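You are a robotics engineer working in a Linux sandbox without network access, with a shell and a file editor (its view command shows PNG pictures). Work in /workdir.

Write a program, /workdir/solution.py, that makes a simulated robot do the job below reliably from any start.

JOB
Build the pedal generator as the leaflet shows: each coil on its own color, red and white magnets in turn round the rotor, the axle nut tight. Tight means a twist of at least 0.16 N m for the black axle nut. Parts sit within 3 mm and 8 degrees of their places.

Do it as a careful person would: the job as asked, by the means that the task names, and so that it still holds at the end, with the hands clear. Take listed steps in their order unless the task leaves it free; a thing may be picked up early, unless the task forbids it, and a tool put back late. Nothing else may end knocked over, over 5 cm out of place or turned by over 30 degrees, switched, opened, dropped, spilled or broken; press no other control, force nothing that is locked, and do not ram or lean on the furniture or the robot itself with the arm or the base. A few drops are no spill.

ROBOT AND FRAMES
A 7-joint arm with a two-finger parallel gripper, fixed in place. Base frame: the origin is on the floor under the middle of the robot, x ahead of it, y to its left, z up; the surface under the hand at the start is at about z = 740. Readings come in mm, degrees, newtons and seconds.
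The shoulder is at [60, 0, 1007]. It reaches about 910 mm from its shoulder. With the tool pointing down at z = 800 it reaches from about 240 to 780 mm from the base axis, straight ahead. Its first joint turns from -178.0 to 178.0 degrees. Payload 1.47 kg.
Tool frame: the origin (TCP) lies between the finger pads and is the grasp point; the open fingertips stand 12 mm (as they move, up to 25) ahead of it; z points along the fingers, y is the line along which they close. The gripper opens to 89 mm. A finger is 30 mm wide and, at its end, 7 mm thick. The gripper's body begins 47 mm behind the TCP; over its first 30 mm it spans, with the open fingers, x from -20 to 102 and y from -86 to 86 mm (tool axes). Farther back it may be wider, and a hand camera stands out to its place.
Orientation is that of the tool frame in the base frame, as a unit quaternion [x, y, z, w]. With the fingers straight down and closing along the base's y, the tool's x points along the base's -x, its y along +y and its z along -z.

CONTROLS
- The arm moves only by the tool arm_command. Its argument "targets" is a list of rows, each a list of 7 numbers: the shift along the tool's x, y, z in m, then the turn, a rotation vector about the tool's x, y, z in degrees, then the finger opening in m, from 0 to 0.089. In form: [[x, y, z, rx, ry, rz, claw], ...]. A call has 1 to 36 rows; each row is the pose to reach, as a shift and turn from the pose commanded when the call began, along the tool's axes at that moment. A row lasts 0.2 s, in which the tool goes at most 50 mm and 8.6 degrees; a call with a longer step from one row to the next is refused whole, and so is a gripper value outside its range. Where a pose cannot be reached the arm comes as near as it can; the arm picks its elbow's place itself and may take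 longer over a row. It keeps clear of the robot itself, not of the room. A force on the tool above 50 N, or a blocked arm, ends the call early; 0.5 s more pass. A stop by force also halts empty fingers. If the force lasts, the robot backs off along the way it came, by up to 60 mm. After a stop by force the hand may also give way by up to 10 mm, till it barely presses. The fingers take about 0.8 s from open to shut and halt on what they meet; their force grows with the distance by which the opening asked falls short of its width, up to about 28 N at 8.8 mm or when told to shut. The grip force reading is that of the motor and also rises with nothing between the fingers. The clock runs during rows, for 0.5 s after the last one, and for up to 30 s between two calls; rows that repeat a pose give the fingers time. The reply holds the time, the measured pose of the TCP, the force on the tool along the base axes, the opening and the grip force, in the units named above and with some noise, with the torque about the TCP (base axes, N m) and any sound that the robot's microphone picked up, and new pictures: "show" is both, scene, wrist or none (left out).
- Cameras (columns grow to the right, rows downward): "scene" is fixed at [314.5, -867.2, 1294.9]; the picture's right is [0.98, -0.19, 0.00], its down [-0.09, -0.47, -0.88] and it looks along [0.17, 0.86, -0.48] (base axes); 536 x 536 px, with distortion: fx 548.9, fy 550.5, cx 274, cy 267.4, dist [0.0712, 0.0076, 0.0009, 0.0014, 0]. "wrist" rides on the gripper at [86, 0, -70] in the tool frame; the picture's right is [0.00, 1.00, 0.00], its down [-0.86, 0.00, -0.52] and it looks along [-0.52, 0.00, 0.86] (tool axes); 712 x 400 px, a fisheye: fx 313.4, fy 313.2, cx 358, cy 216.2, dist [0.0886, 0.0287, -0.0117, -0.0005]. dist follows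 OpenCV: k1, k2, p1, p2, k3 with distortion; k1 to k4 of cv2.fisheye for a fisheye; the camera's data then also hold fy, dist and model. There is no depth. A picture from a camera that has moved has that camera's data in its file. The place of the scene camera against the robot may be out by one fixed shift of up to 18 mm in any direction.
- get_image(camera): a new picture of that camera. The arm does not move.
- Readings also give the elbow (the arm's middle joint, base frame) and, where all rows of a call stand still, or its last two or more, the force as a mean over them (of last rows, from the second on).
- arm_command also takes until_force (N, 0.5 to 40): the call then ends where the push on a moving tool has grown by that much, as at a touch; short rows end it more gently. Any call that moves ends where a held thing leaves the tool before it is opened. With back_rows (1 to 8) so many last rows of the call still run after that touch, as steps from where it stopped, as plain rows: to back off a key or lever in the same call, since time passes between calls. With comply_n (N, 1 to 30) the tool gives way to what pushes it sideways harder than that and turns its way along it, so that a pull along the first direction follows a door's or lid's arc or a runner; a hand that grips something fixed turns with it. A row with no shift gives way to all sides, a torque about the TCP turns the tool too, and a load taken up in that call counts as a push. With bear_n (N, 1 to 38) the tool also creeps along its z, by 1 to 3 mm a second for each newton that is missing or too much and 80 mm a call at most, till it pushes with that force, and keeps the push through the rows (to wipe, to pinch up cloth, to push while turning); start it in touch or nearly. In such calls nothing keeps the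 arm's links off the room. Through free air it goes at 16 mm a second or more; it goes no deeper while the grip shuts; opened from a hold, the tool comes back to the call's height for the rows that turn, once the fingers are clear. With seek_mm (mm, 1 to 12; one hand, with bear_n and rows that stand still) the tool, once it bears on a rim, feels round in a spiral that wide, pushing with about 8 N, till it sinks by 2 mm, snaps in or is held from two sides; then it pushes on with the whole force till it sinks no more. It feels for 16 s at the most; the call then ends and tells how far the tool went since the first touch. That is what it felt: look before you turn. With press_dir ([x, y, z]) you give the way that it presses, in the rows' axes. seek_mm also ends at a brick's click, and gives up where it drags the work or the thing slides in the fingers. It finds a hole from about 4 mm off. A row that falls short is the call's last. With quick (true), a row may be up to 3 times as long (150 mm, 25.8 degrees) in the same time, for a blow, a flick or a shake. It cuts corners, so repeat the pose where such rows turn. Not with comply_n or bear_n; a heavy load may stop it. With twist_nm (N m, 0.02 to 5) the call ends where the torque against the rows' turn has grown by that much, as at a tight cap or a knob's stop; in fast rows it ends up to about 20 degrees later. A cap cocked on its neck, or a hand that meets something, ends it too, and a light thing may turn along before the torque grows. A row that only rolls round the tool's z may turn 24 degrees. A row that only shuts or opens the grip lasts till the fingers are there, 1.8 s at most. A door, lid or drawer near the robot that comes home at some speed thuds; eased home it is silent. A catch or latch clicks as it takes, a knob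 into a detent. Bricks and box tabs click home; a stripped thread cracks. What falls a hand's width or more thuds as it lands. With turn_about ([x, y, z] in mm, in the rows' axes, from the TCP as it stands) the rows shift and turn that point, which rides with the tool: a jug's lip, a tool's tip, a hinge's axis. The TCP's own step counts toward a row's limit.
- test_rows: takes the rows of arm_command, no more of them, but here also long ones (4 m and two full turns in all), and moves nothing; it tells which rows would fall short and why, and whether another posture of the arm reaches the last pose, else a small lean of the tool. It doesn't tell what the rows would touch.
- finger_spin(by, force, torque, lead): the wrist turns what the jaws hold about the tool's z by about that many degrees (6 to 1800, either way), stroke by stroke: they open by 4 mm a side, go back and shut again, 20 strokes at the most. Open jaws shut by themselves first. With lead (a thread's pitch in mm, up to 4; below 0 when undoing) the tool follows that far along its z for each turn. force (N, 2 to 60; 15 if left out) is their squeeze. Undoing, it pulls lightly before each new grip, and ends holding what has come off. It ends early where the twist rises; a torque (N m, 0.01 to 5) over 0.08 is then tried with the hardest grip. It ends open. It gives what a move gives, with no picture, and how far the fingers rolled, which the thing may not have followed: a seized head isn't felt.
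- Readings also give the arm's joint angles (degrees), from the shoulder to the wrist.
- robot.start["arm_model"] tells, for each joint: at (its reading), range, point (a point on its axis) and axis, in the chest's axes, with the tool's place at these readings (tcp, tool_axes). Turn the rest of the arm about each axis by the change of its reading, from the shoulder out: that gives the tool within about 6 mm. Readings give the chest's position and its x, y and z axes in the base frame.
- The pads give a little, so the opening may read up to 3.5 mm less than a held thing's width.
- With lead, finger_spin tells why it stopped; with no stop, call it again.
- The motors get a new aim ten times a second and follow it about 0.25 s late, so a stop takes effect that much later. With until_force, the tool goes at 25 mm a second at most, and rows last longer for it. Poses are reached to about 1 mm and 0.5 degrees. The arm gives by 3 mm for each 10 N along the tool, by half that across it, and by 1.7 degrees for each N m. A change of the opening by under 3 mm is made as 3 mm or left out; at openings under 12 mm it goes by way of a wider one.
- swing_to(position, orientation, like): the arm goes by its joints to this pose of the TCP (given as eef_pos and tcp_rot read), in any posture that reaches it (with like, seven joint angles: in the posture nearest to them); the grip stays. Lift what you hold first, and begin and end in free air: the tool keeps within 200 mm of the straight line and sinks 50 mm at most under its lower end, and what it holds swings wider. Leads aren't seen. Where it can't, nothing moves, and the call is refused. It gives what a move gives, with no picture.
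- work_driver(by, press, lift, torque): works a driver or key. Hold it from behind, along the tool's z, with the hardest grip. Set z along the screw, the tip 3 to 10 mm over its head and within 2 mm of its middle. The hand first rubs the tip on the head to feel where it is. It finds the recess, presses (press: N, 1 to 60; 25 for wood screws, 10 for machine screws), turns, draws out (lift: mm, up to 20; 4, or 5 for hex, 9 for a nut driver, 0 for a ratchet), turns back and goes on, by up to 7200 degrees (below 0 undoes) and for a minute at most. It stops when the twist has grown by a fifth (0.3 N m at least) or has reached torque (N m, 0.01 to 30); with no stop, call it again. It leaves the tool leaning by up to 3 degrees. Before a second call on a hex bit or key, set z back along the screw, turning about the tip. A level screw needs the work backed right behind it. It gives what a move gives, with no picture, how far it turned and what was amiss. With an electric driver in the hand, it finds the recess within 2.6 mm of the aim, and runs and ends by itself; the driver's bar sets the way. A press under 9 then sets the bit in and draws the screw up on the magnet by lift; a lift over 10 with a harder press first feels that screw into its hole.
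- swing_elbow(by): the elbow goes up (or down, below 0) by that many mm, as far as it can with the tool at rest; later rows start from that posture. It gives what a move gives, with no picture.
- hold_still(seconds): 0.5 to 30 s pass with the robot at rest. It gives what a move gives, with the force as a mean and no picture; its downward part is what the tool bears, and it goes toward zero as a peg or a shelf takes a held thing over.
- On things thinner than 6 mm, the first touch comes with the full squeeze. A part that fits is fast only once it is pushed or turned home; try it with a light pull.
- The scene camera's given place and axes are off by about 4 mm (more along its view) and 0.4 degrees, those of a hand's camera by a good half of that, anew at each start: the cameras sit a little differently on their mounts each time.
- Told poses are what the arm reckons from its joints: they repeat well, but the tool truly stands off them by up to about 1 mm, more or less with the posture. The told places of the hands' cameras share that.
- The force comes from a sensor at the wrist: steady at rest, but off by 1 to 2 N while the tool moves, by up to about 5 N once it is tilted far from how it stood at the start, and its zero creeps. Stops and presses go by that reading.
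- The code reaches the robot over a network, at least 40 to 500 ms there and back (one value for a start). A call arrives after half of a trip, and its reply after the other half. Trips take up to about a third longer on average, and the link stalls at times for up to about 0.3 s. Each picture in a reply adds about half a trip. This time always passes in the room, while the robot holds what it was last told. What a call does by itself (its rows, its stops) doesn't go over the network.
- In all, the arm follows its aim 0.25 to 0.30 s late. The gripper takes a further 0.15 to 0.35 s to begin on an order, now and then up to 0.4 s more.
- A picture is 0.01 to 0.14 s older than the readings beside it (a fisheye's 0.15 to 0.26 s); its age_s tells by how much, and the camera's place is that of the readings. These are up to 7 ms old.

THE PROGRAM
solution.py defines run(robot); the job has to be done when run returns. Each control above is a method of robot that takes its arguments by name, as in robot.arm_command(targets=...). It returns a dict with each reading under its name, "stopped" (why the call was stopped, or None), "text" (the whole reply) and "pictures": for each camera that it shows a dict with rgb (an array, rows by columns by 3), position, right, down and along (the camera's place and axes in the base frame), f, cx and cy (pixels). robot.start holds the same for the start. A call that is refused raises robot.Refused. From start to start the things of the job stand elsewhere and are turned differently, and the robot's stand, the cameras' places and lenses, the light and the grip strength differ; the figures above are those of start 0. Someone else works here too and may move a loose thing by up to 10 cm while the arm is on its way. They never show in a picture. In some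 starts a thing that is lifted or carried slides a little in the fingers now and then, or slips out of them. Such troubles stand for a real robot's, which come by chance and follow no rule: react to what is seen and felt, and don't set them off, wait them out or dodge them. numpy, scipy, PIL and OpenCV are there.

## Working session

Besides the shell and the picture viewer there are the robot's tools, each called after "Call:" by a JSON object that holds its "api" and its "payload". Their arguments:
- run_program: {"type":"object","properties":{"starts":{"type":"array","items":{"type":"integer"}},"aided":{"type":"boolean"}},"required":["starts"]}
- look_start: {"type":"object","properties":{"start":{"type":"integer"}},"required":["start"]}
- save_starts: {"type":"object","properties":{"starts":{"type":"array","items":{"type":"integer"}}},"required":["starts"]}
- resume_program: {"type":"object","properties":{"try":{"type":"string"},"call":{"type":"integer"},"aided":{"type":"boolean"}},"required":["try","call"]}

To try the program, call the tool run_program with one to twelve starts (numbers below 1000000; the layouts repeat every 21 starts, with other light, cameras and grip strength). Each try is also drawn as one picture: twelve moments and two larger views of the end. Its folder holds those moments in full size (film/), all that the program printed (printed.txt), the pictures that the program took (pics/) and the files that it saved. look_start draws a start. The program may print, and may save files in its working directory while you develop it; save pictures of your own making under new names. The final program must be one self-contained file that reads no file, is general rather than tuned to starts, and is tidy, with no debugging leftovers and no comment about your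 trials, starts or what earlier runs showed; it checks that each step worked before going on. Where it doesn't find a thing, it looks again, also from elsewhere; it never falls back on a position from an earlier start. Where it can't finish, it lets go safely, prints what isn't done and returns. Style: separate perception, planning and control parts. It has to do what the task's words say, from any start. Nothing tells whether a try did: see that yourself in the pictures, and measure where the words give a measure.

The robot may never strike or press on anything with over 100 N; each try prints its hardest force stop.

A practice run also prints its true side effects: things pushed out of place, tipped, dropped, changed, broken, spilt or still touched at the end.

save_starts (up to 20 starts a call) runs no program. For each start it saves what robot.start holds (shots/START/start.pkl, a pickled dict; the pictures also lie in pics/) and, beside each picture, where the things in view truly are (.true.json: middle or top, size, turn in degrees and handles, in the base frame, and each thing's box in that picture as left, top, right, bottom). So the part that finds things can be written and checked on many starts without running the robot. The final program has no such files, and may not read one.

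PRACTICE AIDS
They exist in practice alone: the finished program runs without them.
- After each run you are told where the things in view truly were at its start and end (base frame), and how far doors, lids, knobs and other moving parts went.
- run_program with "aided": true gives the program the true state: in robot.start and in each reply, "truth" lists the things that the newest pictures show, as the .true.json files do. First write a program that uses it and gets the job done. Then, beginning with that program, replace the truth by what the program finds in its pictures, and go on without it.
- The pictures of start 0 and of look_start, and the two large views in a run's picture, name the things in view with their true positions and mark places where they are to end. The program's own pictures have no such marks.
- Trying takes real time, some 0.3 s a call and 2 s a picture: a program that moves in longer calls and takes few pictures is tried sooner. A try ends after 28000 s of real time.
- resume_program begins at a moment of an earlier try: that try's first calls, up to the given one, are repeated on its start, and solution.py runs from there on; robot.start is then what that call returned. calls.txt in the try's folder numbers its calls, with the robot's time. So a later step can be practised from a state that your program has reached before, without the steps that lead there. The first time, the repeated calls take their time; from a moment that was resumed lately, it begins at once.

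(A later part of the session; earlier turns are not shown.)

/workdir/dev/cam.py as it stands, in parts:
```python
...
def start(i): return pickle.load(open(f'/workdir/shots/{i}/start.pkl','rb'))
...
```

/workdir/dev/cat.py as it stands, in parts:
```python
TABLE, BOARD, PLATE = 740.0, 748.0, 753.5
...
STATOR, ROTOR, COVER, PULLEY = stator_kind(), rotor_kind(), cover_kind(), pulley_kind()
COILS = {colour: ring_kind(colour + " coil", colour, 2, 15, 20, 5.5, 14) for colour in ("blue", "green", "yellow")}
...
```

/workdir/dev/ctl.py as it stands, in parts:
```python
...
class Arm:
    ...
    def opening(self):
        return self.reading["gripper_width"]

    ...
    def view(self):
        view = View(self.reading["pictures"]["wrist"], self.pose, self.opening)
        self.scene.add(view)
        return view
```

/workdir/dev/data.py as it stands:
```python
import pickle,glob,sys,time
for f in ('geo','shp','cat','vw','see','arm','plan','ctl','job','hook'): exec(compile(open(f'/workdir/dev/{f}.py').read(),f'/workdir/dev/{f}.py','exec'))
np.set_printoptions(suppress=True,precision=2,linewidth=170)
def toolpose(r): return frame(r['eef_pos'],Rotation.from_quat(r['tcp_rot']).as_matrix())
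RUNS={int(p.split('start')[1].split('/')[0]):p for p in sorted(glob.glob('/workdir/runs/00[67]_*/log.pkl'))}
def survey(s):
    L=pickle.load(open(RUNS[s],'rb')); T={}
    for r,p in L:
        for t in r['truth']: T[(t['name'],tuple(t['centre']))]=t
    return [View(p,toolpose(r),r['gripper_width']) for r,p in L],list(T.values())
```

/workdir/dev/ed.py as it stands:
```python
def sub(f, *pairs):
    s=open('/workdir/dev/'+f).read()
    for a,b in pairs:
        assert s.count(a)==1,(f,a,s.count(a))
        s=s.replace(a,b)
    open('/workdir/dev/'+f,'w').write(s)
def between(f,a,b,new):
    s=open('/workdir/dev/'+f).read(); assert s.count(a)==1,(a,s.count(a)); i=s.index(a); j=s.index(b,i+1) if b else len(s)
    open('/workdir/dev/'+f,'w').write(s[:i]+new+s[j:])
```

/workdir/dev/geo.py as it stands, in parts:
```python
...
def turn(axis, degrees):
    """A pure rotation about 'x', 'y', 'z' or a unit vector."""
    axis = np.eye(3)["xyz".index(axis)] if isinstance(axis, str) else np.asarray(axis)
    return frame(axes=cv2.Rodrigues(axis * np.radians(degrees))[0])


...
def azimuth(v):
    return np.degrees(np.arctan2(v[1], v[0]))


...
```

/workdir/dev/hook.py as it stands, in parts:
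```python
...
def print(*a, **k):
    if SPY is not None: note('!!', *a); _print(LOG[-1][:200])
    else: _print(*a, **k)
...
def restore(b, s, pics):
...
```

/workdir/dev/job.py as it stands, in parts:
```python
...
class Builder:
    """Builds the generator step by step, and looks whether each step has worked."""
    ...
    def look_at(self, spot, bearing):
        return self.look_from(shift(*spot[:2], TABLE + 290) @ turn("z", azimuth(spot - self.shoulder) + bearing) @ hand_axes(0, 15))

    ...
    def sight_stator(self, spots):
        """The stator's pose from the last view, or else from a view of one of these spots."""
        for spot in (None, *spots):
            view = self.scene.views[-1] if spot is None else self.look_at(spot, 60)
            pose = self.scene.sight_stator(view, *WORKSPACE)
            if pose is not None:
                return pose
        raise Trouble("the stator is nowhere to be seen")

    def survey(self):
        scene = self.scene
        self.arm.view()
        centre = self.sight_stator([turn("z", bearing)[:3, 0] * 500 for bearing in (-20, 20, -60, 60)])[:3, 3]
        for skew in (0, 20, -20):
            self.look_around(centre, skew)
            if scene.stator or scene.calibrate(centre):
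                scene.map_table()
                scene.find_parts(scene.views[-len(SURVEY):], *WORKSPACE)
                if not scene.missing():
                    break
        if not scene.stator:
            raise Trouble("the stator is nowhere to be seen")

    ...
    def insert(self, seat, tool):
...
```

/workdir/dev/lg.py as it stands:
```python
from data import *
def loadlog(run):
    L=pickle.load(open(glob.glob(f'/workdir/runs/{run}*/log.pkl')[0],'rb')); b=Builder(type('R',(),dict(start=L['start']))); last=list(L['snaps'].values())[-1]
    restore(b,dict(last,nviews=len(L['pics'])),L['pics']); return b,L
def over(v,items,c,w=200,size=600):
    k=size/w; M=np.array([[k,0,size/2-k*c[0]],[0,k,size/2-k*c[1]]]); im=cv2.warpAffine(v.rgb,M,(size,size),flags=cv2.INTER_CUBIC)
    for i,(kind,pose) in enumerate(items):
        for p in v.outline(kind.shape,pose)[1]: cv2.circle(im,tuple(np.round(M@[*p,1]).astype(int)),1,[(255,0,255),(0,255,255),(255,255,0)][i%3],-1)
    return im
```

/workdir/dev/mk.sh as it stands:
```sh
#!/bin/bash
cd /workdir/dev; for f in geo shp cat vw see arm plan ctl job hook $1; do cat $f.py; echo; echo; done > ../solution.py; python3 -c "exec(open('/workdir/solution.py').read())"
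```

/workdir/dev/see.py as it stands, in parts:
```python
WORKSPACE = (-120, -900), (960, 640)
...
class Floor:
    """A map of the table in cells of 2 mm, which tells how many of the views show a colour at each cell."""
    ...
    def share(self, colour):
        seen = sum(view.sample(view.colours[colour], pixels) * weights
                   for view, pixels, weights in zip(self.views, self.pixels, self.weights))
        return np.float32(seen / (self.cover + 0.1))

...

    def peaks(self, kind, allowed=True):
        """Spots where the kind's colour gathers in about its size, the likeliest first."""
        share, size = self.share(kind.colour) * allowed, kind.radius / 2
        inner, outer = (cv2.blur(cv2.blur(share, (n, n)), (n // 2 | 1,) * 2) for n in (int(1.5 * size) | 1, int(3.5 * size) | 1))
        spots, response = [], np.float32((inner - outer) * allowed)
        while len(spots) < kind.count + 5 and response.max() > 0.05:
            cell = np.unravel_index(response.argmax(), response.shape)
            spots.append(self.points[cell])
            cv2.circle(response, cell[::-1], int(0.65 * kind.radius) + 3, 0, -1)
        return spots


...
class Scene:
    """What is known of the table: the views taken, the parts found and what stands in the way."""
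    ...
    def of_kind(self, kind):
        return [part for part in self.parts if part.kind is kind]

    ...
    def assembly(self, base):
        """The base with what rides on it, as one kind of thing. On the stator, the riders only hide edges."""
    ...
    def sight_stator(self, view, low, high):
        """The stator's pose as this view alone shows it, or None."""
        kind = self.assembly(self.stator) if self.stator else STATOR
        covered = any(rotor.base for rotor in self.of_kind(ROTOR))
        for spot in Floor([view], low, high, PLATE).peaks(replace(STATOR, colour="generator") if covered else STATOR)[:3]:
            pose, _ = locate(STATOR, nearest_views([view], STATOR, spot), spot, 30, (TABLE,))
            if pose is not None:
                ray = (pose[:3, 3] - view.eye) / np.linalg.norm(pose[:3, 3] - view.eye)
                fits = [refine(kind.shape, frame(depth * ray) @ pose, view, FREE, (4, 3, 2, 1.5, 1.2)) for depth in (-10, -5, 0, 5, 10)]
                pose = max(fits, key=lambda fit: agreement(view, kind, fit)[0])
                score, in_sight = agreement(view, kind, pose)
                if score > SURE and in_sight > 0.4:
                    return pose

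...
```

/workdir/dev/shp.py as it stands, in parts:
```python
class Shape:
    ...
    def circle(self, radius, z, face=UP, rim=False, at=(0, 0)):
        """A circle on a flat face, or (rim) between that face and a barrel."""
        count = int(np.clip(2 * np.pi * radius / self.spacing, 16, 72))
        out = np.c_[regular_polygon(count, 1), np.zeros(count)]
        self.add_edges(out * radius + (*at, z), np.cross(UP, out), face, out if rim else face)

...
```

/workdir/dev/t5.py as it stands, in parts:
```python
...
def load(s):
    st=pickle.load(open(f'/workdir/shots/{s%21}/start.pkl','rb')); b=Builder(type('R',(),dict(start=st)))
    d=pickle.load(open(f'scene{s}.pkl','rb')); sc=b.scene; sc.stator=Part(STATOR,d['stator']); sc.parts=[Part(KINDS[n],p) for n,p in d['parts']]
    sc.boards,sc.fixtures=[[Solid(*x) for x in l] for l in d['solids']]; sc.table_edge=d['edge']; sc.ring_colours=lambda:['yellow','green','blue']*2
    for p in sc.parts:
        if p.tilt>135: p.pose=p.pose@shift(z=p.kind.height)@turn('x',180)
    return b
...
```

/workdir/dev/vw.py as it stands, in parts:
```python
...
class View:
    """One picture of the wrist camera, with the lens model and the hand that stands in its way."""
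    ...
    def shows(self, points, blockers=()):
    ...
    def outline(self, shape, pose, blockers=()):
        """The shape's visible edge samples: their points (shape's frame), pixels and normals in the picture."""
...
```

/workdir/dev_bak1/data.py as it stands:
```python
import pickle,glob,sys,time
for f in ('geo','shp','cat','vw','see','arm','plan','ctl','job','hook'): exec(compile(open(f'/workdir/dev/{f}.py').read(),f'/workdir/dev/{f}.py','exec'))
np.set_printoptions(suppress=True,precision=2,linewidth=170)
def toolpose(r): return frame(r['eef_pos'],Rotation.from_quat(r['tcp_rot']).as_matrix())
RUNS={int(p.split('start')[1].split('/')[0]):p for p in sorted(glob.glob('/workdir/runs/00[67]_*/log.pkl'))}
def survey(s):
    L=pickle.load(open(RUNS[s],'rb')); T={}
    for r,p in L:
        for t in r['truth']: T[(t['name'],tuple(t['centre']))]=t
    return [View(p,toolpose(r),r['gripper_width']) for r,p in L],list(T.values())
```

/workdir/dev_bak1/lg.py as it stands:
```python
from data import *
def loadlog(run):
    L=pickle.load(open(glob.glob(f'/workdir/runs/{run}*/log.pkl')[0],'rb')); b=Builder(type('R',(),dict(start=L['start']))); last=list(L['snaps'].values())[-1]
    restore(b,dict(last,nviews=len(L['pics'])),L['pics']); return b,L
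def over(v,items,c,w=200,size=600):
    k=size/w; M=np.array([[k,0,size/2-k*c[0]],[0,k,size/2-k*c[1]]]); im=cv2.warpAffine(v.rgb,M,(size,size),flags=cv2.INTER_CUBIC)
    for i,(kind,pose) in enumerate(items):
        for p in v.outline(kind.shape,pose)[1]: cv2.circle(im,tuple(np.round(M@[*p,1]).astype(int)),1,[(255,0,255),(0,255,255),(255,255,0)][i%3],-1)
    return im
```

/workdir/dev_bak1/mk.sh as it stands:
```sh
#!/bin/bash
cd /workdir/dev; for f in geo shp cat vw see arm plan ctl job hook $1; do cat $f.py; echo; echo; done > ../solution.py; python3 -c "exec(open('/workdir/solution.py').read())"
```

View /tmp/a.png

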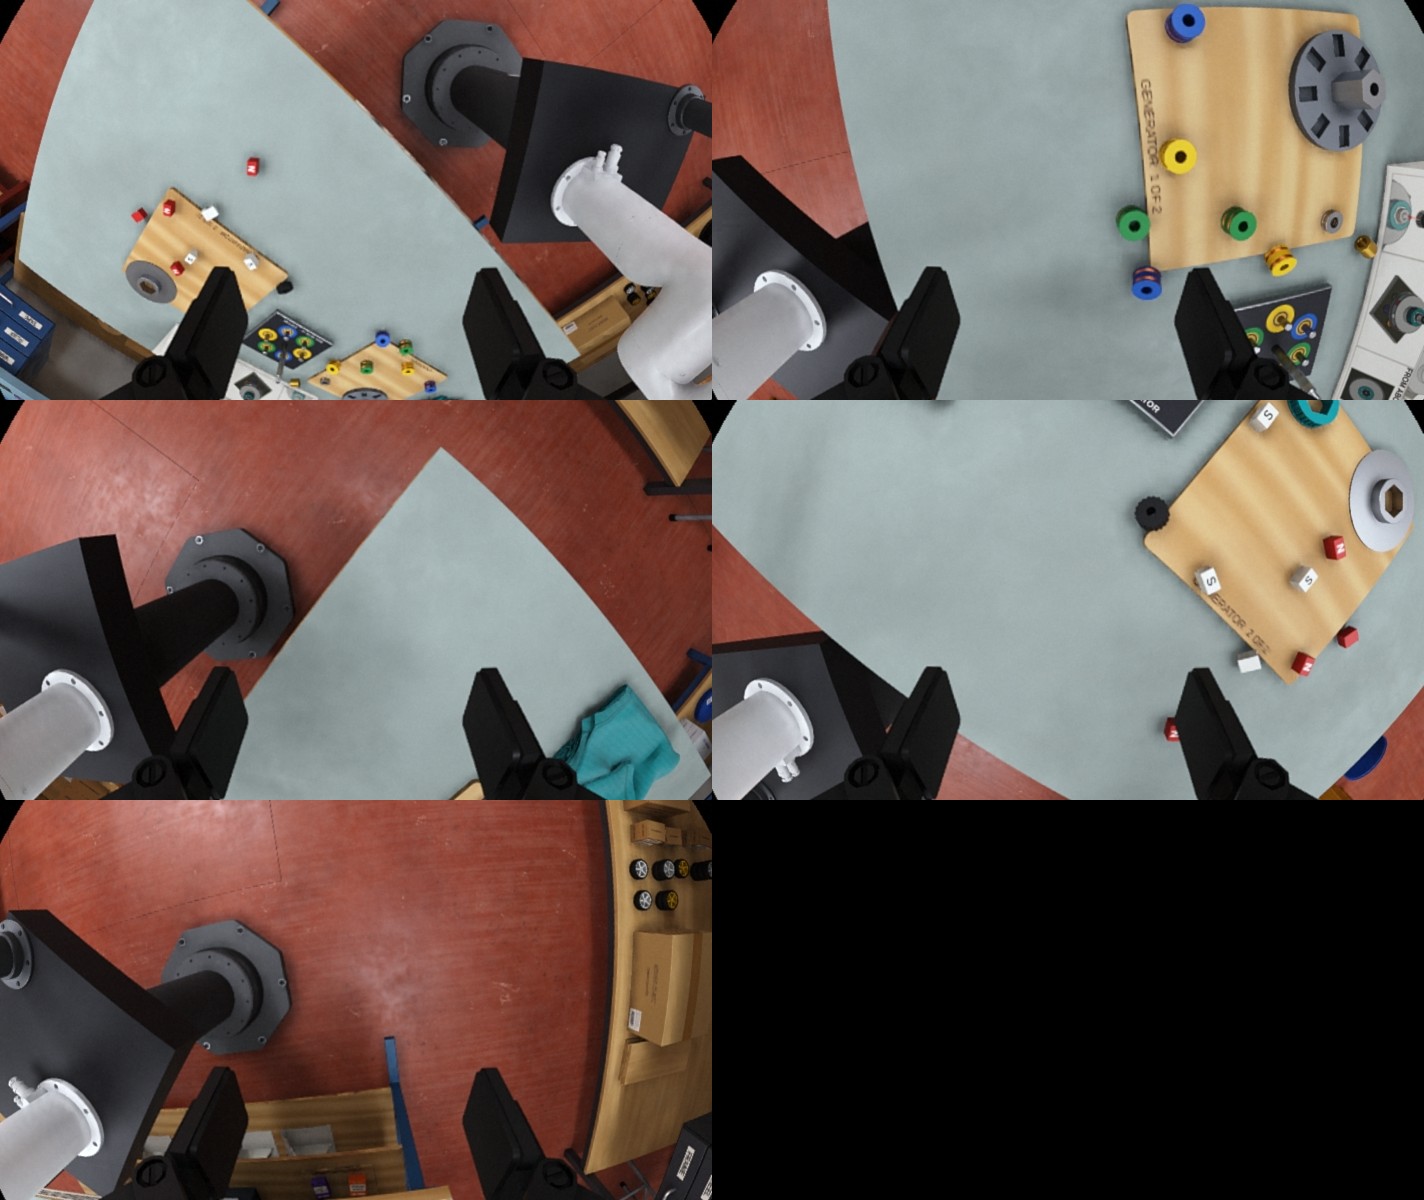

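```bash
cd /workdir/dev; cat > /tmp/e.py <<'E'
import sys; sys.path.insert(0,'/workdir/dev')
from ed import *
sub('see.py', ('''    def peaks(self, kind, allowed=True):
''', '''    def gatherings(self, colours, size):
        """The two spots where all these colours come together most within about this size."""
        response = np.prod([cv2.GaussianBlur(self.share(colour), (0, 0), size / 4) for colour in colours], 0)
        spots = []
        while len(spots) < 2 and response.max() > 0:
            cell = np.unravel_index(response.argmax(), response.shape)
            spots.append(self.points[cell])
            cv2.circle(response, cell[::-1], int(size / 2), 0, -1)
        return spots

    def peaks(self, kind, allowed=True):
'''), ('''        for spot in Floor([view], low, high, PLATE).peaks(replace(STATOR, colour="generator") if covered else STATOR)[:3]:
''', '''        floor = Floor([view], low, high, PLATE)
        for spot in floor.peaks(replace(STATOR, colour="generator"))[:3] if covered else floor.gatherings(("black", *COILS), 75):
'''))
E
python3 /tmp/e.py; cat > /tmp/a.py <<'E'
import sys,json; sys.path.insert(0,'/workdir/dev')
from lg import *
for d in sorted(glob.glob('/workdir/shots/*/start.pkl'),key=lambda p:int(p.split('/')[-2])):
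    st=pickle.load(open(d,'rb')); T=[json.load(open(f)) for f in glob.glob(d.replace('start.pkl','pics/*true.json'))]
    T=[t for x in T for t in (x if isinstance(x,list) else x.get('things',x.get('truth',[])))]
    c=[t for t in T if 'stator' in t['name']][0]; c=np.array(c.get('centre',c.get('middle')))
    v=View(st['pictures']['wrist'],toolpose(st),st['gripper_width']); sc=Scene(); t0=time.time()
    g=Floor([v],*WORKSPACE,PLATE).gatherings(('black',*COILS),75); p=sc.sight_stator(v,*WORKSPACE)
    print(d.split('/')[-2], 'r %.0f az %.0f'%(np.hypot(*(c[:2]-[60,0])),azimuth(c-[60,0,0])), [np.round((s-c)[:2]) for s in g], None if p is None else (p[:3,3]-c)[:2], '%.1f'%(time.time()-t0), v.shows(c[None]*[1,1,0]+[0,0,753]))
E
python3 /tmp/a.py
```

```text
0 r 490 az -2 [array([-22.,  -3.]), array([24., 55.])] [-0.11  0.9 ] 1.5 [ True]
1 r 543 az -50 [array([-8., -5.]), array([-6., 69.])] [ 3.13 -1.15] 2.2 [ True]
2 r 507 az -51 [array([-10.,  -2.]), array([64., -4.])] [-1.15 -0.98] 2.1 [ True]
3 r 464 az -0 [array([-10.,   3.]), array([ 48., -43.])] [ 2.52 -1.03] 2.2 [ True]
4 r 584 az -17 [array([-12.,   7.]), array([ 34., -51.])] [-1.93 -2.32] 2.2 [ True]
5 r 457 az -15 [array([-16., -27.]), array([-34.,  45.])] [ 2.5  -0.22] 1.8 [False]
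6 r 517 az -19 [array([-2., 15.]), array([ 44., -43.])] [ 0.77 -3.25] 1.9 [ True]
7 r 528 az -8 [array([-9.,  0.]), array([49., 46.])] [-0.91 -1.99] 2.8 [ True]
8 r 450 az -15 [array([-2., -6.]), array([-60.,  40.])] [-2.94 -0.37] 2.0 [ True]
9 r 474 az -6 [array([-18., -21.]), array([-36.,  51.])] [4.14 1.02] 2.5 [False]
10 r 487 az -9 [array([-4., -3.]), array([54., 43.])] [4.07 0.04] 2.0 [ True]
11 r 597 az -6 [array([-9., 14.]), array([-39.,  82.])] [-1.16 -4.7 ] 1.7 [ True]
12 r 647 az -55 [array([-17.,   3.]), array([ 55., -15.])] [-1.07  0.83] 2.0 [ True]
13 r 464 az -6 [array([-1., -3.]), array([73., -5.])] [ 0.66 -1.73] 1.5 [ True]
14 r 469 az 4 [array([-6., 15.]), array([-24., -57.])] [ 1.62 -1.46] 1.5 [ True]
15 r 475 az -8 [array([-9., 16.]), array([ 37., -42.])] [ 0.   -4.39] 1.3 [ True]
16 r 470 az -2 [array([-12.,  -7.]), array([ 56., -37.])] [ 2.15 -6.  ] 1.8 [ True]
17 r 482 az -14 [array([ -8., -11.]), array([-54.,  47.])] [1.24 0.03] 1.9 [ True]
18 r 491 az 4 [array([ 0., 21.]), array([-18.,  93.])] [ 5.17 -4.48] 1.8 [ True]
19 r 448 az -2 [array([-10., -13.]), array([24., 53.])] [ 2.19 -0.19] 1.6 [ True]
20 r 482 az -19 [array([-8.,  5.]), array([ 38., -53.])] [-1.16 -1.06] 1.5 [ True]
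21 r 490 az -2 [array([-10.,  -7.]), array([48., 39.])] [-1.59  2.38] 1.4 [ True]
22 r 543 az -50 [array([-12.,  -9.]), array([-8., 65.])] [ 1.23 -3.18] 1.7 [ True]
23 r 507 az -51 [array([-10.,   0.]), array([64.,  2.])] [3.17 2.25] 1.9 [ True]
42 r 490 az -2 [array([-4., 11.]), array([ 54., -35.])] [ 0.19 -2.24] 1.3 [ True]
```

```bash
cd /workdir/dev; cat > /tmp/e.py <<'E'
import sys; sys.path.insert(0,'/workdir/dev')
from ed import *
sub('job.py', ('self.look_at(spot, 60)', 'self.look_at(spot, 20)'), ('[turn("z", bearing)[:3, 0] * 500 for bearing in (-20, 20, -60, 60)]', '[turn("z", bearing)[:3, 0] * 620 for bearing in (-10, -45, 25, -75)]'))
E
python3 /tmp/e.py; ./mk.sh r1
```

```text
(no output)
```

Call:
{"api": "run_program", "payload": {"starts": [33]}}

```text
start 33: the program ran to its end; ended at 489 s after 218 calls; force stops 0; side effects: none; picture: runs/021_start33/film.png
truly, at the start (base frame, mm): stator plate middle [427.0, -533.0, 794.0], turned -134.0 degrees; yellow coil middle [507.0, -432.0, 755.0], turned 84.0 degrees; green coil middle [504.0, -356.0, 758.0], turned 69.0 degrees; blue coil middle [398.0, -325.0, 755.0], turned -28.0 degrees; yellow coil middle [511.0, -261.0, 758.0], turned 9.0 degrees; green coil middle [437.0, -273.0, 750.0], turned -24.0 degrees; blue coil middle [605.0, -192.0, 758.0], turned -134.0 degrees; brass axle sleeve middle [598.0, -534.0, 751.0], turned 7.0 degrees; magnet rotor middle [680.0, -357.0, 774.0], turned 48.0 degrees; north magnet middle [106.0, -755.0, 747.0], turned 114.0 degrees; south magnet middle [340.0, -624.0, 756.0], turned -43.0 degrees; north magnet middle [215.0, -709.0, 756.0], turned -162.0 degrees; south magnet middle [184.0, -669.0, 756.0], turned -45.0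 degrees; north magnet middle [87.0, -682.0, 756.0], turned -20.0 degrees; south magnet middle [191.0, -559.0, 756.0], turned -158.0 degrees; north magnet middle [23.0, -529.0, 748.0], turned -11.0 degrees
truly, at the end (base frame, mm): stator plate middle [427.0, -533.0, 794.0], turned -134.0 degrees; blue coil middle [383.0, -522.0, 763.0], turned -18.0 degrees; yellow coil middle [396.0, -566.0, 763.0], turned -47.0 degrees; green coil middle [414.0, -489.0, 763.0], turned -101.0 degrees; magnet rotor middle [428.0, -533.0, 800.0], turned 1.0 degrees; north magnet middle [106.0, -755.0, 747.0], turned 114.0 degrees; south magnet middle [459.0, -500.0, 786.0], turned 46.0 degrees; north magnet middle [281.0, -370.0, 748.0], turned -28.0 degrees; south magnet middle [395.0, -501.0, 786.0], turned -44.0 degrees; north magnet middle [427.0, -487.0, 786.0], turned 91.0 degrees; south magnet middle [191.0, -559.0, 756.0], turned -158.0 degrees; north magnet middle [474.0, -532.0, 786.0], turned 1.0 degrees; south magnet middle [98.0, -612.0, 751.0], turned 111.0 degrees; steel keeper disc middle [265.0, -795.0, 755.0], turned -58.0 degrees; teal drive pulley middle [364.0, -687.0, 756.0], turned -95.0 degrees; thrust bearing middle [581.0, -457.0, 752.0], turned -178.0 degrees
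34 90 !! Trying again: the fingers have not closed on the yellow coil as they should.
35 92 !! Trying again: the yellow coil isn't where it was.
85 196 !! Trying again: the sleeve has slipped out of the fingers.
197 436 !! Trying again: the stator is nowhere to be seen.
202 450 !! Trying again: the stator is nowhere to be seen.
207 465 !! Trying again: the stator is nowhere to be seen.
212 478 !! Trying again: the stator is nowhere to be seen.
212 478 !! GAVE UP the red magnet could not be fitted
```

```bash
cd /workdir; cat runs/021*/notes.txt | cut -c1-170
```

```text
9 22   found rotor [ 680.35 -357.57  773.7 ] tilt 0 score 0.69
9 22   found cover [ 265.73 -795.45  753.5 ] tilt 0 score 0.56
9 22   found pulley [ 364.31 -686.9   756.  ] tilt 0 score 0.76
9 22   found blue coil [ 605.31 -191.14  758.  ] tilt 0 score 0.70
9 22   found blue coil [ 399.29 -324.65  754.71] tilt 22 score 0.62
9 22   found green coil [ 503.62 -355.24  758.  ] tilt 0 score 0.70
9 22   found green coil [ 437.05 -271.82  750.  ] tilt 0 score 0.64
9 22   found yellow coil [ 510.99 -260.29  758.  ] tilt 0 score 0.66
9 22   found yellow coil [ 507.58 -430.23  755.67] tilt 27 score 0.62
9 22   found red magnet [  24.02 -527.81  748.5 ] tilt 0 score 0.67
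9 22   found red magnet [ 105.46 -756.07  746.8 ] tilt 90 score 0.65
9 22   found red magnet [ 214.69 -709.15  756.5 ] tilt 0 score 0.64
9 22   found red magnet [  87.81 -680.98  756.5 ] tilt 0 score 0.60
9 22   found nut [ 254.1  -510.36  750.62] tilt 34 score 0.52
9 22   found sleeve [ 598.59 -534.03  751.  ] tilt 90 score 0.53
9 22   found white magnet [  98.93 -611.63  750.42] tilt 90 score 0.65
9 22   found white magnet [ 341.08 -623.84  756.5 ] tilt 0 score 0.62
9 22   found white magnet [ 184.46 -668.73  756.5 ] tilt 0 score 0.61
9 22   found white magnet [ 192.27 -557.52  756.5 ] tilt 0 score 0.61
9 22   found bearing [ 581.59 -456.73  752.5 ] tilt 0 score 0.66
9 22 == 0
9 22 green coil
10 45 refit green coil [ 0.5  -0.55 -0.  ] tilt 0>0 score 0.70 1.00
12 48   at pick [ 0.28  0.39 -0.17  0.11 -0.04 -0.01] [-77.5  43.9  45.6 102.1 -39.2  51.2  30.9]
13 50   grip 30.0 28.2 [-0.1  0.1 -0.1] [ 0.02 -0.03  0.  ] straight True
14 53   in hand [-0.61 -0.59  0.09 -0.05  0.69 -0.01] 0.39 1.00
14 53   stator [ 0.2  -0.96  0.1 ] 0.83 0.72 1
17 57 STOP: stopped in row 2: the force on the tool changed by as much as was asked; the commanded pose now lies on the row's line, as far along as the tool got
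17 57   down True [ 0.08  0.14 -0.28 -0.03  0.14  0.  ] [-0.5  0.1  0.5] [0.01 0.02 0.02]
19 60   stator [-0.24  0.29 -0.05] 0.81 0.80 1
19 60   seated [ 0.22  0.03 -0.54 -0.08  0.17  0.01] 0.53 0.66
19 60 == 1
19 60 blue coil
20 64 refit blue coil [-0.64 -0.44 -0.  ] tilt 0>0 score 0.69 1.00
22 67   at pick [ 0.23  0.18 -0.37  0.16 -0.2   0.25] [-64.2  51.9  55.8  98.7 -50.   57.8 -15. ]
23 69   grip 30.0 27.3 [0. 0. 0.] [ 0.    0.01 -0.01] straight True
24 72   in hand [-0.01  0.41  0.38 -0.04  0.26 -0.  ] 0.39 1.00
24 72   stator [0.94 0.33 0.03] 0.80 0.71 1
27 77   down True [-0.88 -0.84 -0.58  0.12  0.33  0.  ] [-1.1 -0.3  0. ] [-0.01  0.02  0.  ]
29 80   stator [-0.47 -0.37 -0.02] 0.81 0.79 1
29 80   seated [-0.05  0.05 -1.18 -0.04 -0.1  -0.  ] 0.59 0.66
29 80 == 2
29 80 yellow coil
30 83 refit yellow coil [ 0.26 -0.61 -0.  ] tilt 0>0 score 0.57 1.00
32 86   at pick [ 0.06 -0.    0.23 -0.08  0.08 -0.21] [-69.1  33.6  41.6 114.9 -32.4  43.6  76.5]
33 88   grip 0.0 22.7 [0.2 0.1 0. ] [-0.03  0.01  0.  ] straight True
34 90 !! Trying again: the fingers have not closed on the yellow coil as they should.
35 92 refit yellow coil [-2.47  2.1   5.  ] tilt 0>90 score 0.09 1.00
35 92 !! Trying again: the yellow coil isn't where it was.
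36 94   found yellow coil [ 501.07 -329.3   758.  ] tilt 0 score 0.68
37 97 refit yellow coil [ 0.11  0.14 -0.  ] tilt 0>0 score 0.55 1.00
39 100   at pick [ 0.12  0.06 -0.47  0.08  0.08  0.18] [-74.2  38.9  41.9 107.3 -34.6  47.4  80. ]
40 102   grip 29.6 27.4 [ 0.1 -0.1 -0.2] [ 0.01 -0.02 -0.02] straight True
41 105   in hand [ 0.34  0.17  0.55  0.   -0.93 -0.  ] 0.32 1.00
41 105   stator [-0.26  0.04 -0.06] 0.79 0.73 1
44 109   down True [-0.53 -0.62  1.37  0.07  0.13 -0.  ] [-1.3 -0.2  0.1] [ 0.02 -0.02  0.01]
46 112   stator [-0.19 -0.38 -0.05] 0.79 0.77 1
46 112   seated [ 0.09 -0.07  0.41  0.04  0.08  0.  ] 0.64 0.86
46 112 == 3
46 112 yellow coil
47 118 refit yellow coil [-0.32 -0.67 -0.27] tilt 27>25 score 0.60 1.00
49 121   at pick [ 0.26  0.79 -0.28 -0.19 -0.21 -0.06] [-96.1  70.9  65.6  84.2 -40.6  60.6 -62. ]
50 123   grip 29.6 27.5 [0.1 0.1 0.1] [0.   0.05 0.01] straight True
51 125   in hand [-0.86  0.2  -0.06 -0.    0.14 -0.01] 0.41 1.00
51 125   stator [0.25 0.89 0.1 ] 0.80 0.74 1
54 129   down False [-0.04 -0.61 -0.33 -0.1  -0.23 -0.1 ] [-1.2 -1.4  3.4] [0.02 0.02 0.  ]
56 133   move None [ 0.29  0.56 -2.54  0.    0.    0.  ] [-91.   57.7  67.1  76.  -52.5  78.6 -86.4]
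56 133   stator [-0.12 -0.01  0.04] 0.78 0.78 1
56 133   seated [ 0.01  0.   -0.97  0.01 -0.   -0.01] 0.62 0.66
56 133 == 4
56 133 blue coil
57 139 refit blue coil [-0.49 -0.09  0.19] tilt 22>22 score 0.73 1.00
59 143   at pick [-0.27  0.    0.15  0.22  0.37 -0.07] [-94.6  21.2  44.8 139.4  18.   15.5 101.1]
60 144   grip 29.6 27.7 [ 0.2 -0.2  0. ] [0.02 0.02 0.02] straight True
61 147   in hand [-0.07  0.15  0.16 -0.04 -0.52 -0.01] 0.40 1.00
61 147   stator [-0.23 -0.5  -0.13] 0.74 0.79 1
64 151   down False [ 0.23 -0.4  -0.24 -0.13  0.02  0.11] [-1.2  1.5  4. ] [ 0.08 -0.01  0.02]
66 154   move None [-0.17  0.25 -2.62  0.1   0.01 -0.  ] [-84.1  37.6  35.2  85.3 -23.8  65.  119.5]
66 154   stator [-0.24 -0.57  0.03] 0.74 0.85 1
66 154   seated [ 0.08 -0.05 -0.45  0.03  0.12  0.02] 0.56 0.66
66 154 == 5
66 154 green coil
67 159 refit green coil [ 0.44 -0.49  0.  ] tilt 0>0 score 0.63 1.00
69 163   at pick [ 0.39  0.7   0.63  0.21 -0.08  0.05] [-91.8  31.   55.7 128.9 -41.   40.1  36. ]
70 165   grip 30.0 27.5 [-0.4  0.9  0.2] [-0.01  0.01 -0.01] straight True
71 168   in hand [-0.05 -0.24  0.5   0.01  1.09 -0.01] 0.47 1.00
71 168   stator [-0.03  0.22 -0.02] 0.73 0.90 1
74 172 STOP: stopped in row 1: the force on the tool changed by as much as was asked; the commanded pose now lies on the row's line, as far along as the tool got
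74 172   down True [ 0.38  0.19 15.76  0.08  0.15  0.06] [ 0.2  0.5 -0.9] [-0.03  0.03  0.  ]
75 174   in hand [-0.22 -0.17  0.07  0.01  0.1  -0.  ] 0.43 1.00
75 174   stator [-0.16  0.08 -0.03] 0.46 0.70 1
77 177   down True [ 0.17  0.52 -0.81 -0.01  0.19 -0.  ] [0.2 0.4 0.2] [0.   0.03 0.  ]
79 180   stator [ 0.01 -0.14  0.06] 0.76 0.87 1
79 180   seated [ 0.01  0.05 -1.25 -0.09  0.02  0.  ] 0.56 0.66
79 180 == 6
79 180 sleeve
80 183 refit sleeve [-0.47  0.03 -0.  ] tilt 90>90 score 0.56 1.00
82 187   at pick [ 0.24 -0.36  0.37  0.2  -0.08 -0.26] [-52.3  57.1  19.7  76.6 -85.5  40.7 103.5]
83 189   grip 21.6 27.3 [ 0.5  0.1 -0.3] [-0.06  0.02 -0.07] straight False
84 194   in hand [-0.66  0.23 -0.25  0.    0.34 -0.03] 0.29 1.00
85 196 STOP: stopped in row 7: the held thing left the tool; the commanded pose is now the measured one
85 196   move stopped in row 7: the held thing left the tool; the commanded pose is now the measured one [ -6.26  -3.68 106.48  28.54 -40.73 -39.63] [-71.8 -16.9  34.2 16
85 196 !! Trying again: the sleeve has slipped out of the fingers.
86 199   found sleeve [ 304.94 -370.26  751.  ] tilt 90 score 0.53
87 203 refit sleeve [-0.66  0.24 -0.  ] tilt 90>90 score 0.57 1.00
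89 207   at pick [-0.67  0.14 -0.15  0.01  0.11  0.3 ] [-53.5  13.5   4.8 140.2 -68.6  30.1 -54.3]
90 208   grip 22.0 27.4 [ 0.1  0.2 -0.3] [-0.06  0.01 -0.03] straight False
91 213   in hand [-0.28 -0.01 -0.03 -0.01 -0.25 -0.08] 0.42 1.00
93 219 STOP: stopped in row 5: the force on the tool changed by as much as was asked; the commanded pose now lies on the row's line, as far along as the tool got
93 219   set down True [0.15 0.74 0.17]
96 224 refit sleeve [ 2.14 -0.51 -0.14] tilt 90>90 score 0.57 1.00
98 227   at pick [-0.   -0.49  0.55 -0.09 -0.24 -0.08] [-87.4  11.5  30.6 145.8 -99.6  19.6 -56.4]
99 229   grip 21.6 28.0 [ 0.3  0.  -0.2] [-0.03  0.   -0.03] straight False
100 231   in hand [-0.24  0.31  0.07  0.02  0.44  0.32] 0.59 1.00
102 236   set down True [-0.23 -0.1  -0.22]
105 243 refit sleeve [-0.88  0.47 -2.17] tilt 15>0 score 0.67 1.00
106 246 refit sleeve [-0.38 -0.16  0.  ] tilt 0>0 score 0.70 1.00
108 249   at pick [-0.08  0.77 -0.46  0.12  0.2   0.26] [-39.2  12.9 -16.9 137.3   7.1  30.8   0.2]
109 250   grip 21.6 28.0 [ 0.1 -0.1  0. ] [-0.01  0.01  0.  ] straight True
110 253   in hand [ 0.12  0.12  0.21 -0.02  0.03  0.  ] 0.34 1.00
110 253   stator [0.86 0.19 0.06] 0.78 0.93 1
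113 259   down False [-0.69 -0.76  0.79 -0.39  0.07 -0.1 ] [-0.9 -3.3 -0.4] [-0.1   0.05  0.  ]
115 262   stator [ 0.05 -0.16 -0.02] 0.79 0.95 1
115 262   seated [ 0.06  0.01 -1.2   0.01  0.03  0.01] 0.60 0.54
115 262 == 7
115 262 rotor
116 265 refit rotor [0.37 1.45 0.  ] tilt 0>0 score 0.67 1.00
118 269   at pick [ 0.85 -0.36  0.76  0.   -0.19 -0.17] [-29.9  55.2  -1.   64.5   4.4  52.6 -21. ]
119 270   grip 32.0 28.1 [-0.1  0.1 -0.1] [-0.06  0.05 -0.02] straight False
120 273   in hand [-0.04  0.1   4.08  0.12 -0.    0.06] 0.58 0.81
122 277   set down True [ 0.51 -0.1   0.65]
125 282 refit rotor [-0.18  0.42 -0.65] tilt 0>0 score 0.65 1.00
127 285   at pick [-0.84 -0.2  -0.23 -0.    0.   -0.1 ] [-15.6  11.2   2.6 137.3  -0.9  31.5   0.4]
128 287   grip 32.0 27.7 [-0.6  0.6  1.3] [-0.02  0.18 -0.03] straight True
129 290   in hand [-0.06 -0.33 -0.26  0.17  0.31  0.09] 0.62 0.84
129 290   stator [ 0.16 -0.01  0.13] 0.81 0.38 1
132 297   down False [-0.3  -0.48 -0.24 -0.03 -0.13 -0.  ] [-1.7  2.1  2.7] [0.08 0.01 0.  ]
134 300   move None [ 0.04  0.36 -3.03  0.05  0.08 -0.  ] [-43.9  41.2 -17.1  73.9  12.   66.8  -2.6]
134 300   stator [-0.23  0.14 -0.09] 0.82 0.41 1
134 300   seated [ 0.11 -0.13 -0.39 -0.1  -0.19 -0.03] 0.68 0.88
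134 300 == 8
134 300 red magnet
135 304 refit red magnet [-0.02 -0.6  -0.  ] tilt 0>0 score 0.72 1.00
137 307   at pick [-0.5   0.71  0.04 -0.1   0.12  0.03] [-75.4  28.8 -19.4 114.4  14.5  39.  -93.1]
138 309   grip 14.0 27.7 [-0.1  0.2 -0.2] [ 0.   -0.02  0.  ] straight True
139 312   in hand [-0.73 -0.49 -0.24 -0.01  0.68 -0.19] 0.45 1.00
139 312   stator [-0.03  0.32 -0.09] 0.83 1.00 1
139 312   rotor [ 0.18 -0.31  0.19] 0.73 0.57 1
140 314   stator [-0.18 -0.28  0.1 ] 0.77 1.00 1
140 314   rotor [-0.16  0.08 -0.22] 0.60 0.42 1
142 318 STOP: stopped in row 6: the force on the tool changed by as much as was asked; the commanded pose now lies on the row's line, as far along as the tool got
142 318   dip 2.0 True
143 320   down False [ 0.46  0.29 -0.56  0.01  0.01  0.08] [-1.6  0.   1.9] [ 0.06  0.03 -0.01]
145 323   stator [ 0.39  0.13 -0.03] 0.82 1.00 1
145 323   rotor [0.57 0.13 0.17] 0.63 0.62 1
145 323   seated [ 0.03 -0.02 -0.21  0.01  0.05 -0.27] 0.75 0.74
145 323 == 9
145 323 white magnet
146 325 refit white magnet [ 0.56 -0.15  0.  ] tilt 0>0 score 0.66 1.00
148 329   at pick [-0.04 -0.11 -0.16  0.32 -0.12  0.24] [-57.1  57.1 -15.1  62.5  14.6  62.4 -30.1]
149 330   grip 14.0 27.5 [-0.3  0.  -0.3] [ 0.   -0.04  0.01] straight True
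150 333   in hand [-0.25 -0.    0.13  0.01  0.03 -0.22] 0.48 1.00
150 333   stator [-0.15  0.23 -0.1 ] 0.80 0.97 1
150 333   rotor [-0.06  0.12 -0.04] 0.65 0.59 1
151 335   stator [-0.42 -0.15 -0.06] 0.67 0.99 1
151 335   rotor [-0.16 -0.    0.11] 0.55 0.43 1
153 338   dip 1.1 True
154 341   down False [ 0.89 -0.48 -0.04 -0.06 -0.11 -0.14] [-0.5  0.8  2.4] [-0.02  0.04 -0.01]
156 344   stator [0.07 0.44 0.04] 0.80 0.96 1
156 344   rotor [-0.16 -0.33 -1.  ] 0.61 0.62 1
156 344   seated [-0.18  0.22  0.24 -0.21 -0.11  0.12] 0.62 0.74
156 344 == 10
156 344 red magnet
157 348 refit red magnet [ 0.02 -0.22 -0.  ] tilt 0>0 score 0.72 1.00
159 351   at pick [-0.14 -0.69 -0.46  0.02  0.11  0.09] [-79.2  56.2 -14.4  64.1  13.5  61.3 -74. ]
160 352   grip 14.0 28.1 [ 0.  -0.2 -0.1] [ 0.03 -0.01  0.01] straight True
161 356   in hand [-0.9   1.02 -0.35 -0.01  0.78  0.7 ] 0.46 1.00
161 356   stator [-0.17 -0.42  0.09] 0.78 1.00 1
161 356   rotor [-0.46  0.41  0.02] 0.67 0.59 1
162 358   stator [ 0.28  0.08 -0.01] 0.67 1.00 1
162 358   rotor [-0.07 -0.35  0.11] 0.50 0.37 1
164 362   dip 2.2 True
165 364   down False [-0.16 -0.1  -0.93  0.   -0.06  0.18] [-0.7 -0.3  2.3] [-0.01  0.   -0.01]
167 367   stator [-0.17  0.19  0.05] 0.79 1.00 1
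167 367   rotor [0.49 0.32 1.58] 0.48 0.62 1
167 367   seated [ 0.05  0.05 -1.05 -0.07  0.03 -0.1 ] 0.52 0.70
167 367 == 11
167 367 white magnet
168 371 refit white magnet [ 0.79 -0.17  0.  ] tilt 0>0 score 0.70 1.00
170 374   at pick [ 0.45  0.2   0.44 -0.11  0.04  0.19] [-69.2  55.8 -17.   65.3  15.9  61.  -42.5]
171 376   grip 14.0 27.6 [ 0.  -0.3 -0.5] [0.06 0.02 0.01] straight True
172 379   in hand [-0.59 -0.31 -0.22  0.04  0.38 -0.38] 0.20 1.00
172 379   stator [-0.13 -0.87 -0.11] 0.79 0.71 1
172 379   rotor [0.15 0.96 1.08] 0.30 1.00 36
173 382   stator [-0.59  0.43  0.06] 0.50 0.54 1
173 382   rotor [ 0.63  0.43 -0.48] 0.20 0.91 36
175 386   dip 2.1 True
176 389   down False [-0.12  0.17 -0.85  0.1  -0.07 -0.15] [-2.5  2.6  2.1] [0.08 0.06 0.01]
178 392   stator [-0.78  0.9  -0.03] 0.54 0.69 1
178 392   rotor [  1.43  -0.28 -43.16] 0.21 0.89 36
178 392   seated [ 0.22  0.24  0.58 -0.19  0.17  0.01] 0.46 0.49
178 392 == 12
178 392 red magnet
179 397 refit red magnet [ 1.09  0.84 -0.  ] tilt 0>0 score 0.71 1.00
181 401   at pick [0.14 0.1  0.58 0.35 0.09 0.1 ] [-65.6  54.3 -18.   73.9  23.6  40.5 -18.5]
182 402   grip 22.0 28.9 [ 0.2 -0.1 -0.5] [-0.01  0.03 -0.01] straight False
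183 406   in hand [-0.13  0.    0.13 -0.01 -0.16 -0.1 ] 0.41 1.00
185 409   set down True [-0.74 -0.33  1.16]
188 415 refit red magnet [ 2.1   0.45 -1.17] tilt 0>0 score 0.66 1.00
190 419   at pick [-0.07  0.42 -0.46  0.09  0.24 -0.11] [-50.5  14.7 -25.5 136.9  12.   30.6  81.4]
191 420   grip 14.0 27.8 [ 0.3 -0.3 -0.4] [0.06 0.04 0.01] straight True
192 423   in hand [-0.08  0.73  0.14  0.02  0.27  0.28] 0.49 1.00
192 423   stator [-1.35 -0.86  0.32] 0.51 1.00 1
192 423   rotor [ 0.78  1.16 77.56] 0.27 0.53 36
193 425   move None [ 0.38  0.31  0.24 -0.05  0.05  4.74] [-45.7  40.1 -17.4  85.9  13.5  56.1 106.1]
193 425   stator [-0.6  -1.66 -1.68] 0.13 1.00 1
194 428   move None [-0.46 -2.2  -4.11  0.13 -0.   -0.27] [-43.8  16.6  -6.9 105.   -9.1  46.7  43.7]
197 436 !! Trying again: the stator is nowhere to be seen.
198 440   in hand [-0.08 -0.07  0.09 -0.01  0.2   0.1 ] 0.49 1.00
198 440   stator [ 0.25 -6.07 -0.61] 0.22 1.00 1
202 450 !! Trying again: the stator is nowhere to be seen.
203 454   in hand [ 0.69  0.07  0.46 -0.02 -0.57  0.14] 0.48 1.00
203 454   stator [ 0.81 -1.26  3.73] 0.17 1.00 1
207 465 !! Trying again: the stator is nowhere to be seen.
208 468   in hand [ 0.06 -0.1   0.19 -0.02  0.12 -0.03] 0.48 1.00
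208 468   stator [-0.86 -2.49  1.7 ] 0.14 1.00 1
212 478 !! Trying again: the stator is nowhere to be seen.
212 478 !! GAVE UP the red magnet could not be fitted
212 478 == x
213 481   in hand [ 0.   -0.17  0.22 -0.06 -0.09  0.53] 0.44 1.00
215 485   set down True [ 0.08 -0.54  1.01]
```

```bash
cd /workdir/dev; cat > show.py <<'E'
import sys; sys.path.insert(0,'/workdir/dev')
from lg import *
# usage: show.py run tag firstview... : views after the snapshot, with the model overlaid
run,tag=sys.argv[1:3]
L=pickle.load(open(glob.glob(f'/workdir/runs/{run}*/log.pkl')[0],'rb')); b=Builder(type('R',(),dict(start=L['start']))); s=L['snaps'][tag]
restore(b,dict(s,nviews=len(L['pics'])),L['pics']); sc=b.scene; n=s['nviews']; print(n,len(sc.views))
ims=[]
for k in map(int,sys.argv[3:]):
    v=sc.views[n+k]; im=v.rgb.copy()
    for base,col in [(sc.stator,(255,0,255))]+[(r,(0,255,255)) for r in sc.of_kind(ROTOR) if r.base]:
        for p in v.outline(sc.assembly(base).shape,base.pose)[1]: cv2.circle(im,tuple(np.round(p).astype(int)),0,col,-1)
    ims.append(im)
ims+=[ims[0]*0]*(len(ims)%2)
cv2.imwrite('/tmp/a.png',np.vstack([np.hstack(ims[k:k+2]) for k in range(0,len(ims),2)])[...,::-1])
E
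python3 show.py 021 11 1 2 3 8 9 10
```

```text
63 94
```

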